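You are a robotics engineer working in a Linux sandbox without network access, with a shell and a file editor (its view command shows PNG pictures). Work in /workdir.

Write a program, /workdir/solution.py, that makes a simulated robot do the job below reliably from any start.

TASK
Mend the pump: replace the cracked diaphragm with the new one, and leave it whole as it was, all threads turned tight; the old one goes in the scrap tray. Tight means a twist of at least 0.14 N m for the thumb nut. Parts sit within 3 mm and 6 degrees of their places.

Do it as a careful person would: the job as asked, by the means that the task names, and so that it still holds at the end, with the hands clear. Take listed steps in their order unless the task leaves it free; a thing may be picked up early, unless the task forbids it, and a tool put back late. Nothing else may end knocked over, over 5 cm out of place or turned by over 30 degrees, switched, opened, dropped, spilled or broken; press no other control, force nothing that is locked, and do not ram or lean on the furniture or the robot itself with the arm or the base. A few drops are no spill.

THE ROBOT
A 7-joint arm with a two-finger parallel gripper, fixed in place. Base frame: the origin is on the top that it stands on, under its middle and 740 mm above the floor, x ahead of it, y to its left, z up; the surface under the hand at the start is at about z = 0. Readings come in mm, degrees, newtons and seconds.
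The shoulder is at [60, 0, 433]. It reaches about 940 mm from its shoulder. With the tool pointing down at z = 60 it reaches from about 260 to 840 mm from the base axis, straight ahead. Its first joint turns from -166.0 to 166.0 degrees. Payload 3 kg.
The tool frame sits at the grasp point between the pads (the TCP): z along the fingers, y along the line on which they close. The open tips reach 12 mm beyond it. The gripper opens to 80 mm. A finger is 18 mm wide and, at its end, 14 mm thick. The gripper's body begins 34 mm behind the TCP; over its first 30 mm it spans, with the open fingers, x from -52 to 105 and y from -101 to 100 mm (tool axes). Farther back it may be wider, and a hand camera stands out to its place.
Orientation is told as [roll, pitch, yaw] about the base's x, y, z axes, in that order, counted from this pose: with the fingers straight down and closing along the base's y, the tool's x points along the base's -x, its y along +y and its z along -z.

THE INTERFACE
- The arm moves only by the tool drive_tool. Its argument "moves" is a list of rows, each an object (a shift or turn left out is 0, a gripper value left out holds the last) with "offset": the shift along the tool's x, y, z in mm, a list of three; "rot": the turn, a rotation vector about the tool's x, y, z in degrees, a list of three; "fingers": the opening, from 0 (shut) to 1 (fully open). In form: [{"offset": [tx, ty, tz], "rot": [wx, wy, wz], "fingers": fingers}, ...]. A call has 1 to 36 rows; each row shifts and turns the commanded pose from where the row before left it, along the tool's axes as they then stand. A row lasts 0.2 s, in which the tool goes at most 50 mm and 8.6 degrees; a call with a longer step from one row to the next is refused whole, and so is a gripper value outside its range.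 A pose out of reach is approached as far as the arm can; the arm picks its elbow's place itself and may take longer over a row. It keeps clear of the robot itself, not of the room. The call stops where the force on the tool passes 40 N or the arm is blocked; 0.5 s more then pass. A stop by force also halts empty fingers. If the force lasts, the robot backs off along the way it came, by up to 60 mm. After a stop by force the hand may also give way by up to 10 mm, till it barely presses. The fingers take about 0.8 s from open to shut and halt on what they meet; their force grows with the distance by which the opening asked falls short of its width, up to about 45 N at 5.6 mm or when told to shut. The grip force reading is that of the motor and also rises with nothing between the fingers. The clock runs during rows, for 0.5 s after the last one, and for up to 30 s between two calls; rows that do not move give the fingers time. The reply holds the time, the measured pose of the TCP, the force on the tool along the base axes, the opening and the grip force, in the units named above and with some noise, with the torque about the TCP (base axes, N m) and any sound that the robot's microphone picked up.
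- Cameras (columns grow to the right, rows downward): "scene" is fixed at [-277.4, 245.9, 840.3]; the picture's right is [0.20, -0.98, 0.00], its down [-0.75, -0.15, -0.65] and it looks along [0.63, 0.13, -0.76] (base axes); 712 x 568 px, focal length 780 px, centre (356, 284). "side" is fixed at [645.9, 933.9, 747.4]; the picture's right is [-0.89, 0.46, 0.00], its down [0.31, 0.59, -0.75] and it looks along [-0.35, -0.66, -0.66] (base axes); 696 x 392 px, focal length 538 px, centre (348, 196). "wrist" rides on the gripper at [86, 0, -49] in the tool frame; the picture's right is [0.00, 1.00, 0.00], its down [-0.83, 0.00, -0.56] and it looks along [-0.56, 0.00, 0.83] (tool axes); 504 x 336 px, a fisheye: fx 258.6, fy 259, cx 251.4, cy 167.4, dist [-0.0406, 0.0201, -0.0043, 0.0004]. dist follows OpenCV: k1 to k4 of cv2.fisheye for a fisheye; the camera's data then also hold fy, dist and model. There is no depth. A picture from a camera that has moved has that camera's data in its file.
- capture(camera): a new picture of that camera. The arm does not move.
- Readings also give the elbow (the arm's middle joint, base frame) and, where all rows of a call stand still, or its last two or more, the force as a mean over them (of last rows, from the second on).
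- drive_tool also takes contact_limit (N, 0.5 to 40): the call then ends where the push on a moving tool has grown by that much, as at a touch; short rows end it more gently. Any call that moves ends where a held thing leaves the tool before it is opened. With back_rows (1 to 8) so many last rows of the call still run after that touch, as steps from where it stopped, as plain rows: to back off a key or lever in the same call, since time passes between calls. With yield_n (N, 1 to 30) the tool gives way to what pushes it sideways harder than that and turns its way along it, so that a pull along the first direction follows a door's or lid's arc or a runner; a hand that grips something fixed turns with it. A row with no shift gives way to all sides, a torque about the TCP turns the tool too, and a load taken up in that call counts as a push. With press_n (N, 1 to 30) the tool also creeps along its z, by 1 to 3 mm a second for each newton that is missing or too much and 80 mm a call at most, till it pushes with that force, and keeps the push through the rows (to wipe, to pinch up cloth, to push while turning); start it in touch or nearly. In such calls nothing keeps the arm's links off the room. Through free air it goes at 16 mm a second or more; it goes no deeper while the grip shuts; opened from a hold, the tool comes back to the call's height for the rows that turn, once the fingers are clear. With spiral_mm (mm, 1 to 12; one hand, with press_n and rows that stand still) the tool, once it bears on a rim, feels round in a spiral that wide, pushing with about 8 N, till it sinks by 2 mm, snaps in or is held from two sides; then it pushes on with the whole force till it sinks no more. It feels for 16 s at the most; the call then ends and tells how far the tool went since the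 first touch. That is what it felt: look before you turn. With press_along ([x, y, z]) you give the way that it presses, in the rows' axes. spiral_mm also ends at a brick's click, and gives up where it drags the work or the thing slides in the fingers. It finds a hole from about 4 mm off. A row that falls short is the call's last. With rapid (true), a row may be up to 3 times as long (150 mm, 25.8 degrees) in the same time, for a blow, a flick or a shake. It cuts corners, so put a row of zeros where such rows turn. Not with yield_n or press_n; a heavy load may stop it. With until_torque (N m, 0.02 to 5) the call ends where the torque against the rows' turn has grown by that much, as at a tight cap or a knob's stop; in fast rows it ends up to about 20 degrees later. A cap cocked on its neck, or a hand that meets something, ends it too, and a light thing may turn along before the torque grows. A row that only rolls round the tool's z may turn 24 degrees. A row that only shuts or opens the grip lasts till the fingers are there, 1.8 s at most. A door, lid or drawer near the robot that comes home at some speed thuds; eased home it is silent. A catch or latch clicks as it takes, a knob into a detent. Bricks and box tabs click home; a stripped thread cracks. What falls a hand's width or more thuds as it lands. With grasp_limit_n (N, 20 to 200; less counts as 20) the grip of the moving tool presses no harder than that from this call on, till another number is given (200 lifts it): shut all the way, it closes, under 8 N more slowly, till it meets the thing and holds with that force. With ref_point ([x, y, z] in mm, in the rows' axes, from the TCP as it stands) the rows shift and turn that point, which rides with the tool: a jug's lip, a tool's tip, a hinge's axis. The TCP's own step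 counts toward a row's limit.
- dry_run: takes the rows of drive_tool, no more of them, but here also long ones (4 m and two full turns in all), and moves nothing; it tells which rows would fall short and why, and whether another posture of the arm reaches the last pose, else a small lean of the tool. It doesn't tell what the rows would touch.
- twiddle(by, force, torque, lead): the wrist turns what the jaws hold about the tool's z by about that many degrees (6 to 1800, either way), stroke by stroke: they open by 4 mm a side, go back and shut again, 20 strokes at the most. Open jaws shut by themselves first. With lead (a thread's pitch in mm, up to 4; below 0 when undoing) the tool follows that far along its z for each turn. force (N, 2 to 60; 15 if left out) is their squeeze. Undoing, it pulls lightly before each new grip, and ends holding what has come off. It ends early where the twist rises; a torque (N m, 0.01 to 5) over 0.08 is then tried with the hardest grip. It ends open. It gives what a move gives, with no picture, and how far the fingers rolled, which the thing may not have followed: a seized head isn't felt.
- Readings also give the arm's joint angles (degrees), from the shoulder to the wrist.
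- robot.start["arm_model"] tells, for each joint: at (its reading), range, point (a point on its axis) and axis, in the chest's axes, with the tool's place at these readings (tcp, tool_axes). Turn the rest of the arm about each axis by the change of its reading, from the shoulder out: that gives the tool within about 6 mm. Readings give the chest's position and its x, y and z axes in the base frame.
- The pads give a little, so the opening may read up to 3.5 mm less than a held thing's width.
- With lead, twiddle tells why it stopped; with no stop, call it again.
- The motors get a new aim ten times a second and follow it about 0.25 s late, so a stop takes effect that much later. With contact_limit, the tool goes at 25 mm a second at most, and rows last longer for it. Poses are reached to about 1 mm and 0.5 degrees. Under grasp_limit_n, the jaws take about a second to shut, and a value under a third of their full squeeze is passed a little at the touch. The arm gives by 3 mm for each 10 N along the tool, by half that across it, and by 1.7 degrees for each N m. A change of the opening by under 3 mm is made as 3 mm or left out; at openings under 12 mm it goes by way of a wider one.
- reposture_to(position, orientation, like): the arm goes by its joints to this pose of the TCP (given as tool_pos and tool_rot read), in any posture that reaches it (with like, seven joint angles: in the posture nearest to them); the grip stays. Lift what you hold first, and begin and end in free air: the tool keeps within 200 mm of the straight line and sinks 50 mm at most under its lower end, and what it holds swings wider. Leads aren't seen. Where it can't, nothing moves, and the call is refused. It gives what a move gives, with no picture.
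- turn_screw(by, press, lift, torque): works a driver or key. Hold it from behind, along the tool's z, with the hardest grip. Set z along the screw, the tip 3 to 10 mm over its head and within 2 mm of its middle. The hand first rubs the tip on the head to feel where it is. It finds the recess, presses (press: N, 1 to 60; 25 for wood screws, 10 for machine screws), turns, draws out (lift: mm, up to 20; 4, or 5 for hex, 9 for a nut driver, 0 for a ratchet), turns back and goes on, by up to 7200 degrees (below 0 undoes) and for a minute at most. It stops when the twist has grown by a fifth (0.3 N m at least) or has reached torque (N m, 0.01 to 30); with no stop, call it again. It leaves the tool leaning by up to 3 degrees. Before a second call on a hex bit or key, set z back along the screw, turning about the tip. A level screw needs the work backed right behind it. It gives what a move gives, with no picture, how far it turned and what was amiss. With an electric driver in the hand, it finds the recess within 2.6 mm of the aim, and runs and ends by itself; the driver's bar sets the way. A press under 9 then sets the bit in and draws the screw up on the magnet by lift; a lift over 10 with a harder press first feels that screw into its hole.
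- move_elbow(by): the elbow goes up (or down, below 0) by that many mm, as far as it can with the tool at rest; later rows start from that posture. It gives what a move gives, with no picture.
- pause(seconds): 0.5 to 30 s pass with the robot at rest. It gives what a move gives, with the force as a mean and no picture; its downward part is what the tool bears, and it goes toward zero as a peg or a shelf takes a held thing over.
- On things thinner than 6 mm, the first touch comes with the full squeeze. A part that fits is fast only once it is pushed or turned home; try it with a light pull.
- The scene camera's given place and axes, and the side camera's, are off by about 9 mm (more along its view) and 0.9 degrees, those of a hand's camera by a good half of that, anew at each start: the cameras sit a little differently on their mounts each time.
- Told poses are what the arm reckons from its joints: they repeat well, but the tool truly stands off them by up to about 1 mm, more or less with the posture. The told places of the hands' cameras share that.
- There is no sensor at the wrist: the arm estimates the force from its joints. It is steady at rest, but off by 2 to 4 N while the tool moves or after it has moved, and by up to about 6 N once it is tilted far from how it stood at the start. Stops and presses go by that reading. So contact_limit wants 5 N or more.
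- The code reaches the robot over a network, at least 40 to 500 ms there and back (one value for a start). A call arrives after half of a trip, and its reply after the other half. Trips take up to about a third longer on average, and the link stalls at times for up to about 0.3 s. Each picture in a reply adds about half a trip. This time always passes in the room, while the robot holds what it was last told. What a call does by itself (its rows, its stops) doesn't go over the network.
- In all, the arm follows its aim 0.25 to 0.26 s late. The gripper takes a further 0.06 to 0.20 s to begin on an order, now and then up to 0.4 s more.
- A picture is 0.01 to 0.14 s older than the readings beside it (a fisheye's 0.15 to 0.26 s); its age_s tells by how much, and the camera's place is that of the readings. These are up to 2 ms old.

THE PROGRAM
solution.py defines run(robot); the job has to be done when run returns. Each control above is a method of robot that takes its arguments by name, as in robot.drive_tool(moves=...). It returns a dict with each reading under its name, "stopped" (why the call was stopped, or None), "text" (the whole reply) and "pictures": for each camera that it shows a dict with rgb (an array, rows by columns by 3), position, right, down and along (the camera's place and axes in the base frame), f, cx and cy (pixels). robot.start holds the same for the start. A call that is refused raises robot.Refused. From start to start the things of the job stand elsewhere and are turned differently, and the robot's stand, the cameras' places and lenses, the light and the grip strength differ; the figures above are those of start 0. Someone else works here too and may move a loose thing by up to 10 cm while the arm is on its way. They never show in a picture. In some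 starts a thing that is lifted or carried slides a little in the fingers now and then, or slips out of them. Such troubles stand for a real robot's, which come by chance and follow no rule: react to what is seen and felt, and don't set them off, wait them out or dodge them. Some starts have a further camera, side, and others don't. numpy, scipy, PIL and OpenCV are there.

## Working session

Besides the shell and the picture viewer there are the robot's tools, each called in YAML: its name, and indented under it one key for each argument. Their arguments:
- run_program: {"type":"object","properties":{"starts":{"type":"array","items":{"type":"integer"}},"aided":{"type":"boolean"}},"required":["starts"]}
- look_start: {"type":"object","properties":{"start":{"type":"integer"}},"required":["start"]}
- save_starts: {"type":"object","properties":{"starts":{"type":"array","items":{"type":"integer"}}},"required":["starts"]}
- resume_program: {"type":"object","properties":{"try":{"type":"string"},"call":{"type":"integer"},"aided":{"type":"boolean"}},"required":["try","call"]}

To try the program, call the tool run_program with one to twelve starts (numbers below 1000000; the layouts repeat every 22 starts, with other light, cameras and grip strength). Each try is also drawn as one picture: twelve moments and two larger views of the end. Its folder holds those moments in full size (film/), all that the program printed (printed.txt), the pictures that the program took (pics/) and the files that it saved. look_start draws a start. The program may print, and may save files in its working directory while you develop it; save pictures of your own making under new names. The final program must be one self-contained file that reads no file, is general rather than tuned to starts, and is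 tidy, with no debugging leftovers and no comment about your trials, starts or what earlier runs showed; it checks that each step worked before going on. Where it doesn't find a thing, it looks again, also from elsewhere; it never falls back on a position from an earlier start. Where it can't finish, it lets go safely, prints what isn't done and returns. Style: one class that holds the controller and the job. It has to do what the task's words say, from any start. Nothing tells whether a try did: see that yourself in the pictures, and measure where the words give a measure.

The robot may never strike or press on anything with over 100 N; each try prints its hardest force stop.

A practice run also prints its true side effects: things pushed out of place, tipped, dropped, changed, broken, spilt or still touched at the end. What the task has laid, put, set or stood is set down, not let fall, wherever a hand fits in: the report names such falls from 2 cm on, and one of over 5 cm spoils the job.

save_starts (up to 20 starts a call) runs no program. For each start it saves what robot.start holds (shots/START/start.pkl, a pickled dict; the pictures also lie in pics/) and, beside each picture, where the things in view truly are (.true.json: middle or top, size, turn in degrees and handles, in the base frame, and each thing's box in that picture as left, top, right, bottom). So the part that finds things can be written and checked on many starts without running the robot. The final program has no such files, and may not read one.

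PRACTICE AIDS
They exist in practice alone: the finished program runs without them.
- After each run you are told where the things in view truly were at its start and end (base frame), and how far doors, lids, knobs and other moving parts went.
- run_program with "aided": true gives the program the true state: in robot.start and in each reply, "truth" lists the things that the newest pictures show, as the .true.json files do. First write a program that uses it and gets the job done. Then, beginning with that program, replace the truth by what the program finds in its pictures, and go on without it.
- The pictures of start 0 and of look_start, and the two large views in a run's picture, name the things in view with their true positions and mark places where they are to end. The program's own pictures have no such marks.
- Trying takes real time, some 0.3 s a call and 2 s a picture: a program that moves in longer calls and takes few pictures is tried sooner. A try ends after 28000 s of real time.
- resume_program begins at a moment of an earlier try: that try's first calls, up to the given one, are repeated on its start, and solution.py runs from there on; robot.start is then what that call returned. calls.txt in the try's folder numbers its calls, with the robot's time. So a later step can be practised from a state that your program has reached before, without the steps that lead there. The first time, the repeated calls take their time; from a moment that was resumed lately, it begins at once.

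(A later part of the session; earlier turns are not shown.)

View /workdir/runs/040_start240/film.png

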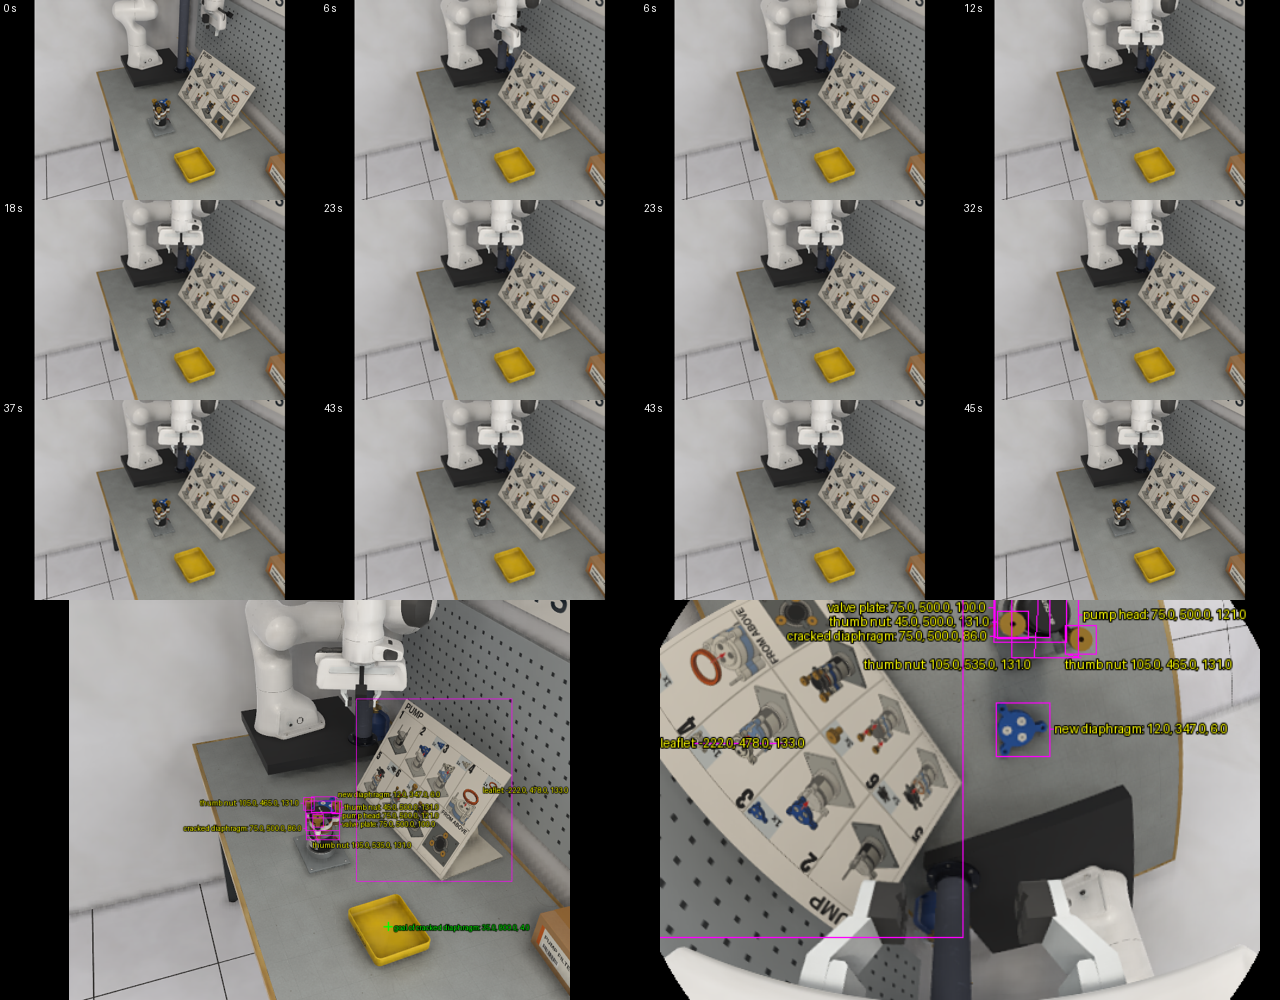

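View /workdir/runs/040_start231/film.png

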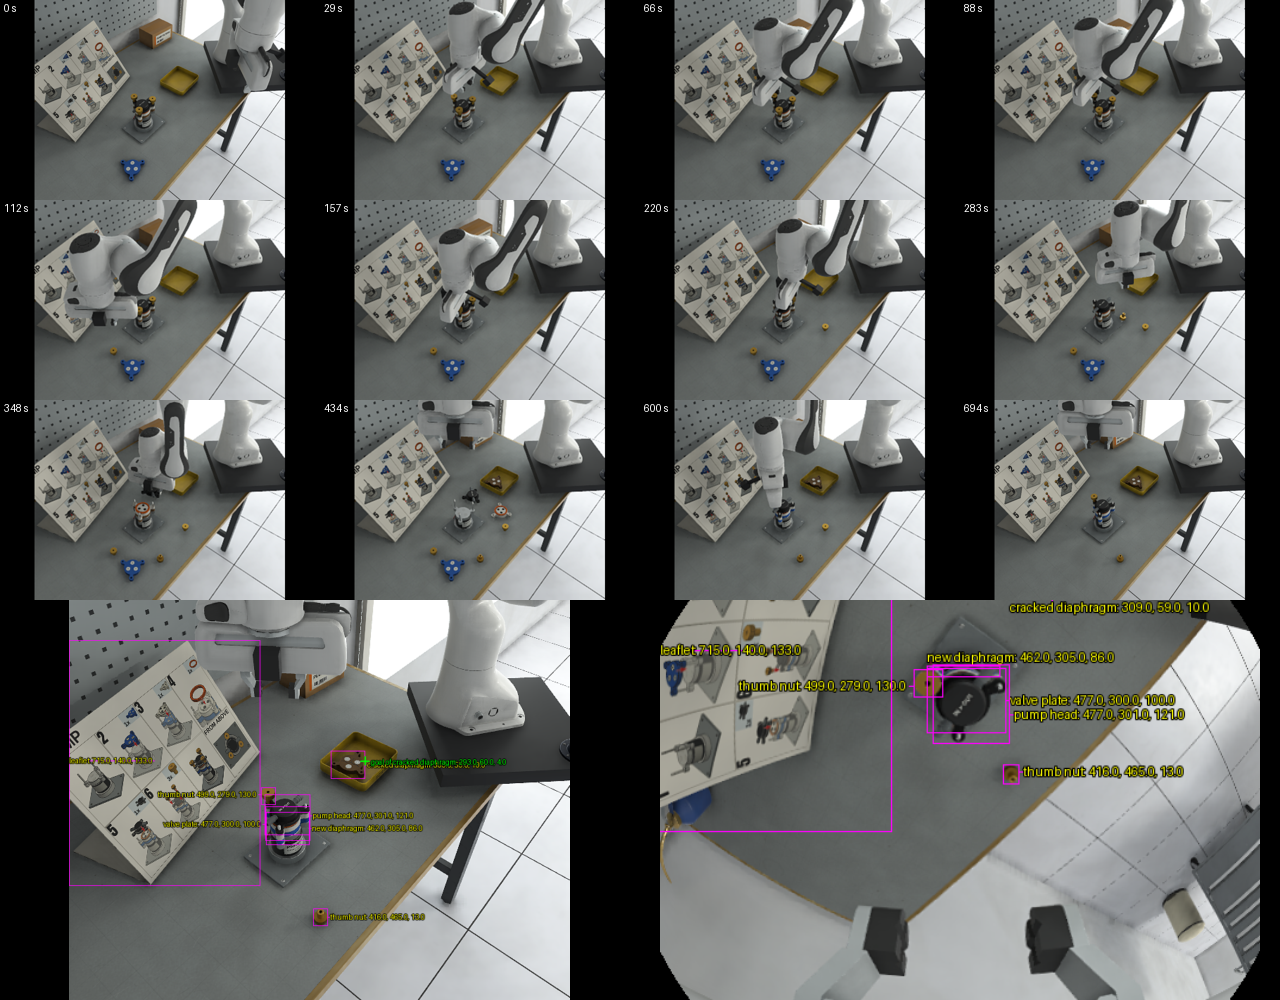

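```bash
cd /workdir && cat dev/job.py
```

```text
# ---------------------------------------------------------------- the job

STUD_TIP = 125.0
NUT_SEAT, NUT_START = 118.0, 122.6  # the heights of a nut's underside, run down and at the start of its thread
TURNING_HEIGHT = 147.3              # of the TCP round a nut, with the fingertips clear of the head
STROKE, STROKES, PITCH = 216.0, 10, 0.8
TIGHT = 0.2                         # N m: the twist asked for, with a margin
KNURLS = 5                          # the least count of waverings in a stroke that tells of skidding fingers
TRAY_FLOOR = 4.0
REAR = 300.0                        # how far behind the pump the arm goes by choice
WALL_SLANT = 0.35                   # how an unknown tall thing is taken to lean away
ON_EDGE = 76.0                      # the tool's lean for standing a plate on edge
LIKELY = 0.5                        # the least score of a fit that is believed
TRIES = 12
# Shifts, and for plates turns, by which a part that does not go on is offered again.
NUT_NUDGES = ((0, 0), (0, 0), (1.3, 0), (-1.3, 0), (0, 1.3), (0, -1.3))
PLATE_NUDGES = ((0, 0, 0), (0, 0, 0), (1.2, 0, 0), (-1.2, 0, 0), (0, 1.2, 0), (0, -1.2, 0), (0, 0, 1.6), (0, 0, -1.6))


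class PumpRepair:
    """Takes the pump apart, swaps its diaphragm and builds it up again."""

    def __init__(self, robot):
        self.robot, self.troubles = robot, (RuntimeError, ValueError, robot.Refused)
        self.read(robot.start)
        self.aim, self.mount = self.tool, np.eye(4)
        self.pump = self.ground = self.walls = None
        self.held = self.grip = None
        self.taken_spots = []
        self.nuts = [thing('thumb nut', NUT, 'brass', (14, 48), 26, seat=NUT_SEAT, repeat=1, lies=(0, 68, 90, 180),
                           lodges=(35, 68, 90, 125, 155), sure=0.88, width=24, grip=26, elbow_room=32) for _ in LUGS]
        self.head = thing('pump head', HEAD, 'black', (35, 95), 23, seat=109, repeat=360, grip=13.5)
        self.ring = thing('seal ring', RING, 'orange', (18, 60), 4.6, seat=104, repeat=1, lies=(0,),
                          lodges=(18, 38, 60), width=6, grip=12.7, sinks=3.5, elbow_room=45)
        self.valve = thing('valve plate', VALVE, 'white', (22, 80), 16.5, seat=92)
        self.old = thing('cracked diaphragm', OLD, 'brown', (35, 90), 12, seat=80)
        self.new = thing('new diaphragm', NEW, 'blue', (35, 90), 12, seat=80)
        self.tray = thing('scrap tray', TRAY, 'yellow', (70, 230), 28, repeat=180, lies=(0,))
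        self.leaflet = thing('leaflet', LEAFLET, 'paper', (300, 500), 266)
        self.parts = [*self.nuts, self.head, self.valve, self.old, self.new, self.ring]
        self.things = [*self.parts, self.tray, self.leaflet]

    # ------------------------------------------------------------ the arm

    def read(self, reply):
        """Takes in the readings of a reply."""
        self.reply = reply
        self.tool = frame(reply['tool_pos'])
        self.tool[:3, :3] = Rotation.from_euler('xyz', reply['tool_rot'], degrees=True).as_matrix() @ FINGERS_DOWN
        self.width, self.joints = reply['gripper_width'], reply['joint angles']

    def drive(self, rows, trust=0.5, **options):
        """Runs rows and tells whether the tool arrived; trust is how far the reading corrects the reckoned aim."""
        for first in range(0, len(rows), 36):
            batch = rows[first:first + 36]
            self.read(self.robot.drive_tool(moves=batch, **options))
            if 'blocked' in (self.reply['stopped'] or ''):
                print('The arm met something on its way.')
            for row in batch:
                self.aim = self.aim @ frame(row.get('offset', (0, 0, 0)), row.get('rot', (0, 0, 0)))
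            miss, twist = (inverse(self.aim) @ self.tool)[:3, 3], turn_between(self.aim, self.tool)
            if self.reply['stopped'] or np.linalg.norm(miss) > 6 or np.linalg.norm(twist) > 4:
                self.aim = self.tool
                return False
            self.aim = self.aim @ frame(trust * miss, trust * twist)
        return True

    def rows_to(self, poses, step=45.0, swing=8.4):
        return rows_along([self.aim, *poses], WRIST_MIDDLE - self.joints[6], step, swing)

    def move(self, *poses, step=45.0, **options):
        return self.drive(self.rows_to(poses, step) + [{}], **options)

    def feel(self, pose, force, step=4.0):
        """Moves slowly until the tool touches something; tells whether it got all the way without."""
        return self.drive(self.rows_to([pose], step), trust=0.0, contact_limit=force)

    def fingers(self, opening):
        self.drive([{'fingers': opening / 80}], trust=0.0)

    def ceiling(self, *poses):
        """The height at which the hand crosses the bench; a held part goes no higher than the pump makes it."""
        if self.held is None:
            return CRUISE
        points = np.concatenate([skeleton(hand(round(self.width))), apply(self.grip, skeleton(self.held.body))])
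        tops = [apply(part.pose, skeleton(part.body))[:, 2].max()
                for part in self.parts if part is not self.held and self.on_pump(part)]
        return max([STUD_TIP + 4, *tops]) + 8 - min((points @ pose[2, :3]).min() for pose in poses)

    def way_up(self, *poses, step=40):
        return way_down(self.aim, self.ceiling(self.aim, *poses), step)[-2::-1]

    def way_to(self, pose, step=40):
        return self.way_up(pose, step=step) + way_down(pose, self.ceiling(self.aim, pose))

    def reachable(self, pose, *further):
        """Asks whether the arm, once it is up, gets to a pose and on through further ones."""
        text = self.robot.dry_run(moves=self.rows_to([*self.way_to(pose), *further], 150, 40))['text']
        short = re.findall(r'\d+', text.partition('(')[0]) if 'fall short' in text else []
        return all(int(row) <= len(self.way_up(pose)) for row in short)

    def rise(self):
        """Goes up to the height for crossing the bench."""
        for step in (40, NO_LIMIT):
            if not self.way_up() or self.move(*self.way_up(step=step)):
                return

    def unwind(self):
        """Goes up high and puts the elbow back over the line from the shoulder to the tool."""
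        self.rise()
        place = (self.pump if self.pump is not None else self.aim)[:3, 3] * [1, 1, 0] + LOFTY * UP
        self.move(shifted(self.aim, place - self.aim[:3, 3]))
        like = [azimuth(place), 0, 0, self.joints[3], 0, self.joints[5], WRIST_MIDDLE]
        with contextlib.suppress(self.robot.Refused):
            self.read(self.robot.reposture_to(position=place.tolist(), orientation=[0, 0, wrap(easy_yaw(place))],
                                              like=like))
            self.aim = self.tool

    def travel(self, pose):
        """Goes up, across and down to a pose; tells whether the hand got there with what it held."""
        if (self.held is None and abs(self.joints[2]) > 100 and self.aim[2, 3] > CRUISE - 6
                and math.dist(pose[:2, 3], SHOULDER[:2]) > 300):
            self.unwind()
        for attempt, step in enumerate((40, NO_LIMIT, 40)):
            if attempt == 2 and not self.reply['stopped']:
                self.unwind()
            arrived = self.move(*self.way_to(pose, step))
            if self.dropped():
                return False
            if arrived:
                return True
        return False

    def dropped(self):
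        """Tells whether the held part has left the fingers, and notes about where it fell."""
        if self.held is None or self.width > min(8, self.held.width / 3):
            return False
        print(f'The {self.held.name} slipped from the fingers.')
        fallen = self.tool @ self.grip
        self.held.pose = level(fallen[:3, 3] * [1, 1, 0], yaw_of(fallen))
        self.held.astray = self.held.fell = True
        self.held = None
        self.rise()
        return True

    # ------------------------------------------------------------ seeing

    def look(self):
        """A view from the hand's camera."""
        view = make_view(self.robot.capture(camera='wrist')['pictures']['wrist'])
        view.pose = view.pose @ self.mount
        view.hand = [(hand(self.width), self.tool)]
        return view

    def scene(self, *but):
        """All that is known to stand on the bench, and what is in the hand."""
        placed = [(item.body, self.tool @ self.grip if item is self.held else item.pose)
                  for item in self.things if item.pose is not None and not any(item is other for other in but)]
        return [(MOTOR, self.pump), *placed]

    def look_round(self, place, z):
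        """Three views from over a place, a third of a turn apart."""
        self.travel(hand_at((*place[:2], z), easy_yaw(place) - 120))
        views = [self.look()]
        for _ in range(2):
            self.drive(roll(-120) + [{}])
            views.append(self.look())
        return views

    def pump_sightings(self):
        """Views in which to seek the pump: those at hand, then new ones from along the bench."""
        yield [make_view(picture) for picture in self.robot.start['pictures'].values()]
        yield [make_view(self.robot.capture(camera=name)['pictures'][name]) for name in self.robot.start['pictures']]
        for swing in (0, -40, 40, -80):
            yield self.look_round(SHOULDER + polar(430, azimuth(self.robot.start['tool_pos']) + swing), LOFTY)

    def find_pump(self):
        """Finds the pump and, by it, how the hand's camera truly sits; gives the views from high over it."""
        for views in self.pump_sightings():
            rough = best_of(map(pump_in, views))
            if rough.score < LIKELY:
                continue
            high = self.look_round(rough.pose[:3, 3], LOFTY)
            rough = best_of(map(pump_in, high))
            if rough.score < 0.8 * LIKELY:
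                continue
            place, near = rough.pose[:3, 3], []
            for k in range(3):
                self.travel(hand_at(place + polar(35, 120 * k, CRUISE), easy_yaw(place) + 120 - 120 * k))
                near.append(self.look())
            found = max((fit(high + near, PUMP, rough.pose @ frame(turn=turn * UP), reaches=(8, 5, 3, 2), roam=16,
                             mount_freedom=(6, 6, 10, 1, 1, 1)) for turn in (0, 120, 240)), key=lambda f: f.score)
            if found.score > 0.62:
                self.pump, self.mount = found.pose, found.mount
                for view in high:
                    view.pose = view.pose @ self.mount
                return high
        raise RuntimeError('the pump is not to be found')

    def survey(self):
        """Learns where the pump, the loose things and the free bench are."""
        views = self.find_pump()
        for part in (self.head, self.valve, self.old):
            part.pose = shifted(self.pump, part.seat * UP)
        for nut, lug in zip(self.nuts, LUGS):
            nut.pose = self.on_thread(lug, NUT_SEAT)
        for item in (self.new, self.tray):
            found = best_of(self.recognise([view], item) for view in views)
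            item.pose = found.pose if found.score > LIKELY else None
        self.ground, self.walls = free_bench(views, self.pump[:3, 3], self.scene())
        found = leaflet_in(views, self.pump, self.ground, self.scene())
        if found.score > LIKELY:
            self.leaflet.pose = found.pose
            self.walls[self.gaps(self.leaflet, outline(self.walls, self.pump[:3, 3])) < 35] = NO_LIMIT

    def candidates(self, views, item):
        """Points of the bench where views show an unexplained patch of the thing's paint."""
        places, centre = [], self.pump[:3, 3]
        for view in views:
            for place in patches(view, item.paint, item.height / 2, item.across, self.scene(item)):
                on_bench = self.ground is None or margin(self.ground, centre, place) > -70
                fresh = all(math.dist(place[:2], other[:2]) > 15 for other in places)
                if on_bench and fresh and math.dist(place, centre) < 600:
                    places.append(place * [1, 1, 0])
        return places

    def on_pump(self, item):
        return item.pose is not None and item.pose[2, 3] > 60 and math.dist(item.pose[:2, 3], self.pump[:2, 3]) < 65

    def taken(self, item, pose):
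        """Tells whether a nut is taken for another one."""
        return pose is not None and item.body is NUT and any(
            math.dist(apply(nut.pose, NUT_HEAD * UP), apply(pose, NUT_HEAD * UP)) < 15
            for nut in self.nuts if nut is not item)

    def stud_poses(self, part):
        """The ways in which a part may hang or sit on the studs."""
        if part.body is NUT:
            poses = [self.on_thread(lug, NUT_START) for lug in LUGS]
            return [pose for pose in poses if not self.taken(part, pose)]
        return [self.pump @ level(z * UP, turn) for z in np.arange(part.seat, STUD_TIP + 3, 4)
                for turn in np.arange(0, part.repeat, 60)]

    def recognise(self, views, item):
        """The best fit of a thing in views: where it was, on the studs, or wherever its paint shows."""
        around, fits = self.scene(item), []
        if item.pose is not None:
            fits.append(search(views, item.body, [item.pose], around, roam=8))
        roam = 30 if item is self.tray else 14
        for place in self.candidates(views, item):
            fits.append(search(views, item.body, resting_poses(item, place), around, roam))
        if item.seat is not None and len(views) == 2:
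            fits.append(search(views, item.body, self.stud_poses(item), around, roam=4, freedom=LOOSE))
            if best_of(fits).score < item.sure:
                between = [self.pump @ level(item.seat * UP, turn) for turn in np.arange(0, item.repeat, 10)]
                fits.append(search(views, item.body, between, around, roam=24, freedom=LOOSE))
                fits += lodged(views, item, around)
        return best_of(found for found in fits if not self.taken(item, found.pose))

    def recognise_valve(self, views):
        """The best fit of the valve plate, which may have lost its ring."""
        self.valve.body = VALVE
        whole = self.recognise(views, self.valve)
        self.valve.body = BARE_VALVE
        bare = self.recognise(views, self.valve)
        if whole.score < bare.score - 0.03 or self.ring.pose is not None:
            return bare
        self.valve.body = VALVE
        return whole

    def views_over(self, place):
        """Takes two views of a place, one by one, from the travelling height and not across the pump."""
        out, from_pump = math.dist(place[:2], SHOULDER[:2]), place[:2] - self.pump[:2, 3]
        stand = SHOULDER * [1, 1, 0] + polar(np.clip(out, 300, 740), azimuth(place), CRUISE)
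        while self.gaps(self.leaflet, stand[None] + 30 * UP)[0] < 110:
            stand += 10 * unit(self.pump[:3, 3] + CRUISE * UP - stand)
        yaw = yaw_of(self.aim)
        if out > 740 or out < 280:
            yaw = azimuth(place) + 180 * (out > 740)
        elif 25 < np.linalg.norm(from_pump) < 140:
< truncated lines 281-624 >
...   def looks_free(self, spot, radius):
        """Tells whether the bench round a spot shows nothing dark or coloured."""
        disc = spot + np.array([polar(r * radius, a) for r in (0.2, 0.45, 0.7, 0.9) for a in range(0, 360, 15)])
        colour, shown = bench_colours(self.look(), disc, self.scene())
        return np.sum(shown & ((colour[:, 0] < -0.3) | (np.abs(colour[:, 1:]).max(1) > 0.2))) < 3

    def park(self):
        """Stands the held part on a spot of the bench that is seen to be free; one held by a lug is turned over."""
        self.measure_grip()
        while self.held is not None:
            part = self.held
            by_lug = self.width < part.width - 30 and tilt_of(self.grip) < 20 and self.grip[0, 3] < -35
            spot, tool = self.tipping() if by_lug else self.standing()
            over = hand_at(spot, yaw_of(tool)) if by_lug else tool
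            if self.travel(raised(over, max(self.ceiling(over), 150))) and self.looks_free(spot, part.elbow_room):
                if by_lug:
                    self.turn_over(tool)
                else:
                    self.set_down(tool, 0)
            if self.held is not None:
                self.taken_spots.append((spot, 25.0))

    def scrap(self):
        """Lays the held part in the tray."""
        self.locate(self.tray)
        if self.held is None:
            return
        self.measure_grip()
        roomy = (tool for tool in self.scrapping() if self.room_to_lay(tool) > 2)
        tool = next((tool for tool in itertools.islice(roomy, 500) if self.reachable(tool)), None)
        if tool is None:
            raise RuntimeError('the hand does not reach into the scrap tray')
        self.set_down(tool, TRAY_FLOOR)

    def slide_down(self, tool, clear):
        """Lowers the held part over the studs to a pose of the tool; if it sticks on the way, draws it back up."""
        for above in (clear + 2, clear - 3):
            self.move(shifted(tool, above * UP), step=4, trust=0.7)
        if self.dropped():
            return
        if self.feel(shifted(tool, (clear - 14) * UP), 8, step=1.5):
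            self.feel(shifted(tool, -5 * UP), 12)
        if self.dropped():
            return
        if self.tool[2, 3] < tool[2, 3] + 2.2:
            part = self.held
            self.let_go()
            part.astray = False
        else:
            self.feel(shifted(self.aim, (tool[2, 3] + clear + 4 - self.aim[2, 3]) * UP), 25)
            self.dropped()

    def thread_on(self):
        """Puts the held part over the studs and down on its seat; a poor grip is first mended on the bench."""
        part = self.held
        clear, seen = STUD_TIP + 7 - part.seat, self.measure_grip()
        tool = self.seating(part, self.grip)
        if seen and self.width > part.width - 15 and tilt_of(tool) > 176 and abs(wrist_strain(tool)) < WRIST_SPAN + 14:
            if not self.travel(shifted(tool, (clear + 10) * UP)):
                return
            for x, y, turn in PLATE_NUDGES:
                if not self.measure_grip() or self.room([self.seating(part, self.grip)], self.width + 10) < 0.3:
                    break
                nudge = self.pump @ level((x, y, 0), turn) @ inverse(self.pump)
                self.slide_down(nudge @ self.seating(part, self.grip), clear)
                if self.held is None:
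                    return
        self.park()

    def bring(self, part, put, there):
        """Takes a part and puts it somewhere, over again until it is seen to be there."""
        for _ in range(TRIES):
            if self.held is None:
                views = self.locate(part)
                if there(part):
                    return
                if not self.pick(part, views):
                    continue
            put()
        raise RuntimeError(f'the {part.name} would not go to its place')

    def parked(self, part):
        return part.pose[2, 3] < 30 and math.dist(part.pose[:2, 3], self.pump[:2, 3]) > 100

    def in_tray(self, part):
        """Tells whether a part lies in the tray; one that fell in is laid in again if the hand can take it."""
        if self.on_pump(part):
            return False
        self.locate(self.tray)
        x, y, z = apply(inverse(self.tray.pose) @ part.pose, part.height / 2 * UP)
        return abs(x) < 55 and abs(y) < 45 and z < 16 and not (part.fell and self.best_grip(part))

    def close_views(self, z):
        """Two views of the pump's top from close by."""
        place = self.pump[:3, 3]
        self.travel(hand_at(place + z * UP, easy_yaw(place) - 60))
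        first = self.look()
        self.drive(roll(-120) + [{}])
        return [first, self.look()]

    def at_home(self, part, home, views):
        """Tells whether views show a part at a pose."""
        found = fit(views, part.body, part.pose, self.scene(part), LOOSE)
        off = inverse(home) @ found.pose
        good = (found.score > LIKELY and np.linalg.norm(off[:3, 3]) < 2.5 and tilt_of(off) < 6
                and abs(wrap(yaw_of(off), part.repeat)) < 4)
        part.pose = home if good else found.pose
        return good

    def seated(self, part):
        """Tells whether a part is seen to sit in its place in the pump."""
        return self.on_pump(part) and self.at_home(part, shifted(self.pump, part.seat * UP), self.close_views(165))

    # ------------------------------------------------------------ the nuts

    def on_thread(self, lug, z):
        """The pose of a nut on a stud."""
        return self.pump @ frame(polar(STUD_CIRCLE, lug, z))

    def over_stud(self, lug, strain, z=TURNING_HEIGHT):
        """The tool's pose on a stud's axis, with the last joint so far from the middle of its range."""
        stud = apply(self.pump, polar(STUD_CIRCLE, lug, z))
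        return hand_at(stud, easy_yaw(stud) + strain)

    def straddle(self, pose):
        """Lowers the open fingers round a nut on its stud."""
        self.fingers(34)
        for _ in range(3):
            if self.travel(shifted(pose, 16 * UP)):
                self.feel(pose, 10)
                if math.dist(self.tool[:3, 3], pose[:3, 3]) < 3.5:
                    return
            self.unwind()
        raise RuntimeError('the fingers do not get round a thumb nut')

    def regrip(self, start):
        """Opens and rolls the fingers back to a stroke's beginning."""
        self.drive([{'fingers': 34 / 80}] + roll(wrist_strain(self.aim) - wrist_strain(start)))
        self.move(start)

    def strokes(self, lug, way, count):
        """Turns a nut on (way 1) or off (way -1) stroke by stroke, and ends open at a stroke's beginning."""
        start = self.over_stud(lug, way * STROKE / 2)
        stroke = [{'fingers': 0}] + roll(way * STROKE, PITCH) + [{}, {'fingers': 34 / 80}] + roll(-way * STROKE)
        for _ in range(count):
            if not self.drive(self.rows_to([start]) + stroke):
                self.straddle(start)
        self.move(start)

    def pull_test(self):
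        """Pulls lightly at the held nut; tells whether the thread holds the hand back."""
        self.drive([{'offset': [0, 0, -2]}], trust=0.0)
        before = self.tool[2, 3]
        self.drive([{'offset': [0, 0, -1.5]}] * 2 + [{}], trust=0.0)
        return self.tool[2, 3] - before < 1.7

    def release_nut(self, lug, way):
        """Eases the pull on a nut, opens, and goes back to a stroke's beginning."""
        self.drive([{'offset': [0, 0, 2]}] * 2, trust=0.0)
        self.regrip(self.over_stud(lug, way * STROKE / 2))

    def hold_nut(self, nut):
        """Notes that the fingers hold a nut that stood loose on its stud."""
        self.held, self.grip = nut, frame((TURNING_HEIGHT - NUT_START) * UP, (0, 180, 0))

    def unscrew(self, nut, lug):
        """Turns a nut off its stud and stands it on the bench."""
        self.straddle(self.over_stud(lug, -STROKE / 2))
        self.strokes(lug, -1, STROKES)
        for _ in range(TRIES):
            self.drive([{'fingers': 0}] + roll(-STROKE, PITCH), trust=0.0)
            if not self.pull_test():
                break
            self.release_nut(lug, -1)
        else:
            raise RuntimeError('a thumb nut does not come off')
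        self.hold_nut(nut)
        self.lift_off()
        self.bring(nut, self.park, self.parked)

    def catch(self, lug):
        """Gives the held nut its first turn on a stud; tells whether the thread has caught it."""
        self.drive([{'offset': [0, 0, 0.7]}] + roll(STROKE, PITCH), trust=0.0)
        if self.dropped():
            return False
        if self.pull_test():
            self.held.pose, self.held = self.on_thread(lug, NUT_START), None
            self.release_nut(lug, 1)
            return True
        self.feel(shifted(self.aim, 8 * UP), 15)
        self.dropped()
        return False

    def start_nut(self, lug):
        """Sets the held nut on its stud and starts it; a poor grip is first mended on the bench."""
        start = self.over_stud(lug, STROKE / 2, STUD_TIP + 16 + self.held.grip)
        for x, y in NUT_NUDGES:
            if tilt_of(start @ self.grip) > 10:
                break
            if not self.travel(start):
                return False
            if not self.measure_grip() or tilt_of(start @ self.grip) > 6 or math.hypot(*self.grip[:2, 3]) > 2.8:
                break
            stud = apply(self.pump, polar(STUD_CIRCLE, lug, NUT_START) + (x, y, 0))
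            tool = shifted(start, stud - (start @ self.grip)[:3, 3])
            if tool[2, 3] < TURNING_HEIGHT - 1.5:
                break
            for above in (12, 6):
                self.move(shifted(tool, above * UP), step=4, trust=0.7)
            if not self.dropped():
                self.feel(shifted(tool, -5 * UP), 6, step=1)
            if self.held is not None and not self.dropped() and self.catch(lug):
                return True
            if self.held is None:
                return False
        self.park()
        return False

    def on_stud(self, nut, lug):
        place = apply(inverse(self.pump) @ nut.pose, (0, 0, 0))
        return tilt_of(nut.pose) < 12 and math.dist(place[:2], polar(STUD_CIRCLE, lug)[:2]) < 5 and 112 < place[2] < 129

    def screw_on(self, nut, lug):
        """Fetches a nut and runs it down its stud."""
        for _ in range(TRIES):
            views = self.locate(nut) if self.held is None else None
            if self.held is None and self.on_stud(nut, lug):
                self.straddle(self.over_stud(lug, STROKE / 2))
                self.fingers(0)
                self.hold_nut(nut)
                caught = self.catch(lug)
            else:
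                caught = (self.held is not None or self.pick(nut, views)) and self.start_nut(lug)
            if caught:
                self.strokes(lug, 1, STROKES)
                nut.pose = self.on_thread(lug, NUT_SEAT)
                return
        raise RuntimeError('a thumb nut does not catch on its stud')

    def stands_firm(self, lug):
        """Turns a nut on by a stroke of small steps; tells whether it stood a tight nut's twist and the full grip.

        The fingers then skid round it, and their opening wavers as the knurls pass.
        """
        self.straddle(self.over_stud(lug, STROKE / 2))
        self.fingers(0)
        twists, widths = [], [self.width]
        for _ in range(round(STROKE / 12)):
            self.drive([{'rot': [0, 0, 12]}], trust=0.0)
            twists.append(self.reply['wrist_torque'][2])
            widths.append(self.width)
        self.fingers(34)
        gripped = abs(np.median(widths) - self.nuts[0].width) < 3
        return gripped and np.sum(np.abs(np.diff(widths)) > 0.05) >= KNURLS and np.ptp(twists) > TIGHT

    def tighten(self):
        """Goes round the nuts until all stand firm in the same round; tells for each whether it did."""
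        for turn in range(6):
            firm = [self.stands_firm(lug) for lug in LUGS]
            if all(firm) and turn > 0:
                break
        return firm

    # ------------------------------------------------------------ the steps in their order

    def take_apart(self):
        """Stands the nuts, the head and the valve plate with its ring on the bench; the nuts leave the others room."""
        for part in (self.head, self.valve):
            self.taken_spots += [(spot, part.elbow_room) for spot in self.free_spots(part)[:1]]
        for nut, lug in zip(self.nuts, LUGS):
            self.unscrew(nut, lug)
        self.taken_spots.clear()
        for part in (self.head, self.valve):
            self.bring(part, self.park, self.parked)

    def scrap_old(self):
        self.bring(self.old, self.scrap, self.in_tray)

    def build_up(self):
        """Seats the parts from the bottom up; the ring rides on the valve plate and is fetched only if it came off."""
        for part in (self.new, self.valve, self.ring, self.head):
            if part is self.ring:
                self.valve.body, part.pose = BARE_VALVE, shifted(self.pump, part.seat * UP)
            self.bring(part, self.thread_on, self.seated)

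    def fasten(self):
        """Runs all nuts down, then tightens them; one that is not felt tight and seen low is fitted anew."""
        loose = list(zip(self.nuts, LUGS))
        for again in range(3):
            for nut, lug in loose:
                if again:
                    self.unscrew(nut, lug)
                self.screw_on(nut, lug)
            tight, views = self.tighten(), self.close_views(CRUISE)
            loose = [(nut, lug) for nut, lug, firm in zip(self.nuts, LUGS, tight)
                     if not (firm and self.at_home(nut, self.on_thread(lug, NUT_SEAT), views))]
            if not loose:
                return
        raise RuntimeError('a thumb nut does not come tight')

    def withdraw(self):
        """Puts down whatever is held, at worst right under the hand, and takes the hand clear."""
        if self.held is not None:
            with contextlib.suppress(*self.troubles):
                self.park()
        if self.held is not None:
            self.feel(self.lowered(self.aim, -3), 6)
            self.let_go()
        self.fingers(max(self.width, 40))
        self.rise()
        self.move(shifted(self.aim, max(0.0, 280 - self.aim[2, 3]) * UP))

    def work(self):
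        """Does the steps in their order and tells how it went."""
        steps = [('find the pump', self.survey), ('take the pump apart', self.take_apart),
                 ('lay the cracked diaphragm in the scrap tray', self.scrap_old),
                 ('fit the new diaphragm, the valve plate and the head', self.build_up),
                 ('turn the thumb nuts tight', self.fasten)]
        try:
            while steps:
                steps[0][1]()
                steps.pop(0)
            print('The pump is mended.')
        except self.troubles as trouble:
            print(f'Stopped: {trouble}. Not done: ' + '; '.join(name for name, _ in steps) + '.')
        self.withdraw()
```

```bash
cd /workdir && sed -n 278,460p dev/job.py
```

```text
        if out > 740 or out < 280:
            yaw = azimuth(place) + 180 * (out > 740)
        elif 25 < np.linalg.norm(from_pump) < 140:
            yaw = bearing(from_pump) + 180
        strain = np.clip(wrap(yaw - easy_yaw(stand)), -WRIST_SPAN, WRIST_SPAN)
        self.travel(hand_at(stand, easy_yaw(stand) + strain))
        yield self.look()
        self.drive(roll(math.copysign(80, strain)) + [{}])
        yield self.look()

    def places_to_try(self, item):
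        """Where to look for a thing: where it was, at the pump, then wherever views from high up show its paint."""
        if item.pose is not None:
            yield item.pose[:3, 3]
            yield self.pump[:3, 3]
        for x, y in ((0, 0), (0, -130), (230, -60), (-230, -60)):
            stand = apply(self.pump, (x, y, 0))
            if 280 < math.dist(stand[:2], SHOULDER[:2]) < 740:
                places = self.candidates(self.look_round(stand, LOFTY), item)
                yield from [place for place in sorted(places, key=lambda p: math.dist(p, stand))
                            if margin(self.walls, self.pump[:3, 3], place) > 0][:5]

    def locate(self, item):
        """Finds where a thing lies now, and gives the views that showed it."""
        for place in self.places_to_try(item):
            for _ in range(3):
                taking = self.views_over(place)
                views = [next(taking)]
                known = item.pose is not None and not item.astray
                found = search(views, item.body, [item.pose] if known else [], self.scene(item), roam=8)
                if found.score < item.sure:
                    views.append(next(taking))
                    found = self.recognise_valve(views) if item is self.valve else self.recognise(views, item)
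                if found.score < LIKELY:
                    break
                if math.dist(found.pose[:2, 3], place[:2]) < 45:
                    item.pose, item.astray = squared(item, found.pose), False
                    return views
                place, item.pose, item.astray = found.pose[:3, 3], found.pose, True
        raise RuntimeError(f'the {item.name} is not to be found')

    def measure_grip(self):
        """Looks at how the held part sits in the fingers; tells whether it could be made out."""
        view, part = self.look(), self.held
        around, best = self.scene(part), Record(score=0.0)
        for slide, tip in itertools.product((0, 4, 8), (0, 12, -12, 26, -26)):
            guess = self.tool @ frame(slide * UP, (0, tip, 0)) @ self.grip
            found = fit([view], part.body, guess, around, (2, 2, 3, 4, 4, 4), (6, 4, 2, 2), roam=6)
            best = found if found.score > best.score + 0.06 else best
            if best.score > (0.85 if part.body is NUT else 0.62):
                break
        seen = best.score > (LIKELY if part.body is NUT else 0.42)
        if seen:
            self.grip = inverse(self.tool) @ best.pose
            if part is self.ring and tilt_of(self.grip) > 165:
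                self.grip[2, 3] = max(self.grip[2, 3], part.grip)
        return seen

    # ------------------------------------------------------------ planning

    def gaps(self, item, points):
        """How far points are from a thing, if its place is known."""
        if item.pose is None:
            return np.full(len(points), NO_LIMIT)
        return distances(item.body, apply(inverse(item.pose), points))

    def room(self, poses, opening, but=None):
        """How near the hand comes to anything in these poses of the tool."""
        body, centre, placed = hand(round(opening)), self.pump[:3, 3], self.scene(but, self.held)
        things, marks = joined(placed), np.concatenate([apply(pose, skeleton(other)) for other, pose in placed])
        points = skeleton(body)
        tips = points[:, 2] > -1
        least = np.inf
        for tool in poses:
            at, arm = apply(tool, points), forearm(tool)
            least = min(least, (at[:, 2] + 3 * tips).min(), distances(things, at[tips] + 3 * UP).min(),
                        distances(body, apply(inverse(tool), marks)).min(), self.gaps(self.leaflet, at).min() - 4,
                        min(distances(things, arm).min(), arm[:, 2].min()) - ARM_RADIUS,
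                        (margin(self.walls, centre, at) + WALL_SLANT * at[:, 2]).min(),
                        (margin(self.walls, centre, arm) + WALL_SLANT * arm[:, 2]).min() - ARM_RADIUS)
            if least < 0:
                break
        return least

    def room_to_lay(self, tool):
        """How near the hand comes to anything on its way down to a pose where it opens."""
        poses = [raised(tool, tool[2, 3] + rise) for rise in (0, 20, 45, 90, 150)]
        return min(REAR - apply(inverse(self.pump), forearm(tool))[:, 1].max(), self.room(poses, self.width + 10))

    def nut_grips(self, nut):
        """Grips on a nut with their openings and costs; the best leave it least to turn before it stands."""
        axis, points = nut.pose[:3, 2], apply(nut.pose, skeleton(NUT))
        for turn, lean in itertools.product(range(0, 360, 15), (0, 12, -12, 24, -24, -29, 35, 45, 52)):
            tool = backed(hand_at(apply(nut.pose, NUT_HEAD * UP), bearing(axis) + turn, lean), nut.grip - NUT_HEAD)
            across = apply(inverse(tool), points)[:, 1]
            tool = tool @ frame((0, (across.max() + across.min()) / 2, 0))
            lowest = apply(tool, [(9, 0, 12), (-9, 0, 12)])[:, 2].min()
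            x, y, z = axis @ tool[:3, :3]
            needed = math.degrees(math.atan2(x, -z))
            cost = 90 * abs(y) + 0.3 * abs(needed) + 0.3 * abs(lean) + max(0, needed - 50, -28 - needed)
            yield shifted(tool, max(0, points[:, 2].min() + 1.5 - lowest) * UP), np.ptp(across) + 12, cost

    def ring_grips(self, ring):
        """Grips on the wall of the ring, which squashes if it is taken across."""
        for turn, side, higher in itertools.product(range(30, 390, 60), (-24, 24), (0, 0.6, 1.2)):
            place = apply(ring.pose, polar(side, turn + 90)) + (ring.grip + higher) * UP
            yield hand_at(place, yaw_of(ring.pose) + turn), ring.width + 14, 8 * higher

    def plate_grips(self, part):
        """Grips across the body of a flat part, between its lugs and off the head's ports."""
        face = face_up(part)
        height = part.grip if face is part.pose else max(part.grip, part.height)
        leans = (0,) if self.on_pump(part) else (0, 10, -10, 20, -20, 30)
        for turn, lean in itertools.product(range(30, 390, 60), leans):
            if part is not self.head or turn % 180 != 90:
                tool = face @ hand_at((height + 9 * abs(math.sin(math.radians(lean)))) * UP, turn, lean)
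                seated = self.seating(part, inverse(tool) @ face)
                awkward = face is part.pose and abs(wrist_strain(seated)) > WRIST_SPAN
                yield tool, part.width + 14, 0.7 * abs(lean) + 3 * (turn % 120 != 30) + 30 * awkward

    def lug_grips(self, part):
        """Grips on a lug of a part that lies upside down, with the camera away from its body."""
        for lug, lean in itertools.product(LUGS[:1] if part is self.head else LUGS, (-14, -7, 0)):
            depth = 10 if part is self.head else 10.5 - 9 * math.sin(math.radians(-lean))
            pivot = polar(STUD_CIRCLE, 180 - lug, part.height - depth + 4)
            yield backed(face_up(part) @ hand_at(pivot, -lug, lean), 8), 27, lean / 2 - 60

    def odd_grips(self, part):
        """Grips across any round piece of a part, for one that lies too awkwardly for the usual ones."""
        body, points = joined([(part.body, part.pose)]), apply(part.pose, skeleton(part.body))
        for k in np.flatnonzero(body.round & (body.size[:, 2] > 5)):
            radius, _, length = body.size[k]
            middle, jaws = apply(body.pose[k], length / 2 * UP), hand(round(2 * radius + 4))
            for turn, lean, depth in itertools.product(range(0, 360, 30), (0, 14, -14, 28, -28, 42), (6, 9, 12)):
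                across = body.pose[k, :3, :3] @ polar(1, turn)
                slope = math.degrees(math.asin(np.clip(across[2], -1, 1)))
                tool = hand_at(middle, bearing(across) - 90) @ frame(turn=(-slope, 0, 0))
                tool = backed(tool @ frame(turn=(0, lean, 0)), depth)
                if abs(slope) < 40 and distances(jaws, apply(inverse(tool), points)).min() > 1:
                    yield tool, 2 * radius + 12, abs(slope) + 0.5 * abs(lean) + depth - radius / 2

    def choose(self, part, grips):
        """Of grips with their openings and costs, the best that is clear of the part's neighbours and within reach."""
        ranked, best = [], None
        for tool, opening, cost in grips:
            strain, failures = abs(wrist_strain(tool)), sum(alike(tool, other) for other in part.shunned)
            if strain < WRIST_SPAN + 14:
                ranked.append((cost + strain / 40 + 45 * failures, tool, opening))
        for cost, tool, opening in sorted(ranked, key=lambda grip: grip[0]):
            if best is not None and cost - 10 >= best[0]:
                break
            poses = [backed(tool, by) for by in (0, 12, 26, 45)]
            poses += [raised(poses[-1], poses[-1][2, 3] + rise) for rise in (40, 100)]
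            room = self.room(poses, opening, part)
            cost -= min(room, 10)
            if room > 0.5 and (best is None or cost < best[0] - 0.5) and self.reachable(tool):
                best = cost, tool, opening
        return best and best[1:]

    def best_grip(self, part):
        """The tool's pose and opening for taking a part; None if there is no way."""
        if part.body is NUT:
            grips = self.nut_grips(part)
        elif part is self.ring:
            grips = self.ring_grips(part)
        else:
            grips = list(self.plate_grips(part))
            if part is not self.old and tilt_of(part.pose) > 150 and not self.on_pump(part):
                grips += self.lug_grips(part)
        return self.choose(part, grips) or self.choose(part, self.odd_grips(part))

    def seating(self, part, grip):
        """The tool's pose that seats a part so held: as it was, or where that is free as is easiest on the wrist."""
        turns = (0, 120, 240) if part is self.new or part is self.ring else (0,)
        return min((self.pump @ level((part.seat + part.sinks) * UP, turn) @ inverse(grip) for turn in turns),
                   key=lambda pose: abs(wrist_strain(pose)))

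    def free_spots(self, part):
        """Places of the bench where a part can be stood and taken up again, the near and open ones first."""
        centre = self.pump[:3, 3]
        spots = centre + np.array([polar(r, a) for r in range(130, 400, 12) for a in range(0, 360, 4)])
        rings = spots[:, None] + (part.elbow_room + 5) * np.array([polar(1, a) for a in range(0, 360, 15)])
        out, radius = np.linalg.norm(spots[:, :2] - SHOULDER[:2], axis=1), np.linalg.norm(spots - centre, axis=1)
```

```bash
cd /workdir && sed -n 460,628p dev/job.py
```

```text
        out, radius = np.linalg.norm(spots[:, :2] - SHOULDER[:2], axis=1), np.linalg.norm(spots - centre, axis=1)
        rim, wall = (cdist(spots, outline(limits, centre)).min(1) for limits in (self.ground, self.walls))
        tray = self.gaps(self.tray, spots + UP)
        others = [(item.pose[:3, 3], item.elbow_room)
                  for item in self.parts if item.pose is not None and item is not part]
        ahead = spots[:, 0] - SHOULDER[0]
        spare = np.min([radius - 165, 710 - out, ahead + 50, wall - 105, self.gaps(self.leaflet, spots) - 110,
                        2 * (tray - part.elbow_room - 25), 3 * margin(self.ground, centre, rings).min(1),
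                        *(2 * (np.linalg.norm(spots[:, :2] - place[:2], axis=1) - part.elbow_room - room)
                          for place, room in others + self.taken_spots)], axis=0)
        cost = radius - np.minimum(np.minimum(rim, tray + 70), 170) + 10 * np.maximum(-spare, 0)
        return [spots[k] for k in np.argsort(cost) if spare[k] > -35 and out[k] > 310]

    def lowered(self, tool, top):
        """The tool's pose, at the height where the held part rests on a top."""
        return rested(self.held.body, tool @ self.grip, top) @ inverse(self.grip)

    def stances(self):
        """Leans of the tool for standing the held part on the bench: as upright as the bench allows, then less."""
        axis = self.grip[:3, 2] * (1 if self.held.body is NUT or self.grip[2, 2] < 0 else -1)
        about, points = unit(np.cross(axis, -UP)), skeleton(hand(round(self.width)))
        for lean in np.arange(min(angle_between(axis, -UP), 60), -3, -2):
            tool = self.lowered(hand_at((0, 0, 0), 0) @ frame(turn=lean * about), 0)
            if (apply(tool, points)[:, 2] + 3 * (points[:, 2] > -1)).min() > 2.5:
                break
        return [frame(turn=share * lean * about) for share in ((1, 0.8, 0.4, 0) if lean > 6 else (1,))]

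    def standing(self):
        """A free spot of the bench, and the pose of the tool that stands the held part on it."""
        spots = self.free_spots(self.held)[:160]
        for stance in self.stances():
            for spot in spots[:10] + spots[10::4]:
                for strain in (0, -45, 45, -90, 90, -135, 135):
                    tool = hand_at(spot, easy_yaw(spot) + strain) @ stance
                    tool = self.lowered(shifted(tool, (spot - (tool @ self.grip)[:3, 3]) * [1, 1, 0]), 0)
                    if self.room_to_lay(tool) > 2 and self.reachable(tool):
                        return spot, tool
        raise RuntimeError(f'there is no room to put the {self.held.name} down')

    def swivel(self, tool):
        """From a pose at which a part, held by a lug, stands on edge: the poses that lay it over on its underside."""
        pivot, about = apply(inverse(self.grip), 8 * UP), tool[:3, 1]
        part, poses = tool @ self.grip, []
        for tilt in np.arange(tilt_of(part) - 6, 10, -6):
            points = apply(part, skeleton(self.held.body))
            foot = points[points[:, 2].argmin()]
            part = rested(self.held.body, frame(foot, 6 * about) @ frame(-foot) @ part, 0)
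            turned = frame(turn=np.interp(tilt, (10, 64), (-ON_EDGE, 0)) * about) @ tool
            poses.append(shifted(turned, apply(part, pivot) - apply(turned, 8 * UP) - 2.5 * UP))
        return poses, part

    def tipping(self):
        """A free spot of the bench and the pose of the tool that stands the held part on edge there."""
        for spot in self.free_spots(self.held)[:240:3]:
            for strain in (0, 30, -30, 60, -60, 90, -90, 120, -120):
                tool = hand_at(spot, easy_yaw(spot) + strain, ON_EDGE)
                tool = self.lowered(shifted(tool, -28 * unit(np.cross(tool[:3, 1], UP))), 0)
                poses = self.swivel(tool)[0]
                if (self.gaps(self.leaflet, forearm(tool)).min() > 160 and self.room_to_lay(tool) > 10
                        and self.room(poses[::2], 25) > 2 and self.reachable(tool, *poses[::4])):
                    return spot, tool
        raise RuntimeError(f'there is no room to turn the {self.held.name} over')

    def scrapping(self):
        """Poses of the tool that lay the held part in the tray, the plainest first."""
        options, points = [], apply(self.grip, skeleton(self.held.body))
        for x, y, lean, strain in itertools.product(range(-40, 41, 10), range(-20, 21, 10), (0, 12, -12, 24, -24, 32),
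                                                    range(-135, 136, 15)):
            place = apply(self.tray.pose, (x, y, 0))
            tool = frame(place, polar(lean, azimuth(place) + 90)) @ hand_at((0, 0, 0), easy_yaw(place) + strain)
            inside = np.abs(apply(inverse(self.tray.pose) @ tool, points)[:, :2]).max(0)
            tool = shifted(tool, (TRAY_FLOOR - apply(tool, points)[:, 2].min()) * UP)
            stretch = math.hypot(*wrist_offset(tool))
            if inside[0] < 68 and inside[1] < 58 and stretch < 708:
                cost = abs(lean) + math.hypot(x, y) / 5 + abs(strain) / 30 + max(0, 330 - stretch) / 3
                options.append((cost, tool))
        return [tool for _, tool in sorted(options, key=lambda option: option[0])]

    # ------------------------------------------------------------ handling

    def pick(self, part, far_views):
        """Takes a located part and lifts it clear; tells whether it is in the hand."""
        grip = self.best_grip(part)
        if grip is None:
            self.unwind()
            grip = self.best_grip(part)
        if grip is None:
            raise RuntimeError(f'the {part.name} lies where the hand cannot take it')
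        tool, opening = grip
        part.astray = True
        part.shunned.append(tool)
        self.fingers(opening)
        if not self.travel(backed(tool, 45)):
            return False
        view, around = self.look(), self.scene(part)
        found = fit([*far_views, view], part.body, part.pose, around, LOOSE)
        if (fit([view], part.body, found.pose, around, (0.5,) * 6, (2,)).score < LIKELY
                or angle_between(found.pose[:3, 2], part.pose[:3, 2]) > 15):
            return False
        mend = correction(part, part.pose, found.pose)
        tool, part.pose = mend @ tool, mend @ part.pose
        self.move(backed(tool, 28), step=15)
        self.feel(tool, 10, step=5)
        if math.dist(self.tool[:3, 3], tool[:3, 3]) < 3:
            self.fingers(0)
            if max(part.width / 7 + 1, opening - 25) < self.width < opening - 4:
                self.held, self.grip = part, inverse(self.tool) @ part.pose
                return self.lift_off()
            self.fingers(opening)
        self.move(backed(self.aim, 45), step=10)
        return False

    def lift_off(self):
        """Draws the held part back until it is clear of the studs or of what it lay among."""
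        bottom = (self.aim @ self.grip)[2, 3]
        way = 35.0 if tilt_of(self.aim) < 172 else max(12.0, STUD_TIP + 6 - bottom if bottom > 60 else 0)
        free = self.feel(backed(self.aim, way), 25, step=5)
        if self.dropped():
            return False
        if free:
            self.held.shunned.clear()
        else:
            self.let_go()
        return free

    def let_go(self):
        """Opens the fingers and leaves the held part where it is."""
        part = self.held
        part.pose, part.astray, part.fell, self.held = self.tool @ self.grip, True, False, None
        self.fingers(self.width + 10)
        self.move(shifted(self.aim, 16 * UP), step=8)
        self.rise()

    def set_down(self, tool, top):
        """Lowers the held part onto a top at a pose of the tool and lets go; tells whether it did."""
        if not self.travel(raised(tool, tool[2, 3] + 32)):
            return False
        self.measure_grip()
        tool = self.lowered(tool, top)
        self.move(shifted(tool, 14 * UP), step=10)
        if not self.dropped():
            self.feel(shifted(tool, -6 * UP), 6, step=3)
        if self.held is None or self.dropped() or self.tool[2, 3] > tool[2, 3] + 9:
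            return False
        part = self.held
        self.let_go()
        part.pose, part.astray = level((*part.pose[:2, 3], top), yaw_of(part.pose)), tilt_of(part.pose) > 8
        return True

    def turn_over(self, tool):
        """Stands the held part on edge and lays it over, so that its lug swivels between the fingers."""
        if not self.travel(shifted(tool, 14 * UP)):
            return
        self.feel(shifted(tool, -12 * UP), 6, step=3)
        if self.dropped():
            return
        part, (poses, laid) = self.held, self.swivel(tool)
        poses = [shifted(pose, (self.tool[2, 3] - tool[2, 3]) * UP) for pose in poses]
        self.drive([{'fingers': 0}], trust=0.0, grasp_limit_n=20)
        self.drive(self.rows_to(poses, 4, 4), trust=0.0, contact_limit=30)
        self.let_go()
        self.drive([{}], grasp_limit_n=200)
        part.pose = level(laid[:3, 3] * [1, 1, 0], yaw_of(laid))

    def looks_free(self, spot, radius):
        """Tells whether the bench round a spot shows nothing dark or coloured."""
        disc = spot + np.array([polar(r * radius, a) for r in (0.2, 0.45, 0.7, 0.9) for a in range(0, 360, 15)])
        colour, shown = bench_colours(self.look(), disc, self.scene())
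        return np.sum(shown & ((colour[:, 0] < -0.3) | (np.abs(colour[:, 1:]).max(1) > 0.2))) < 3
```

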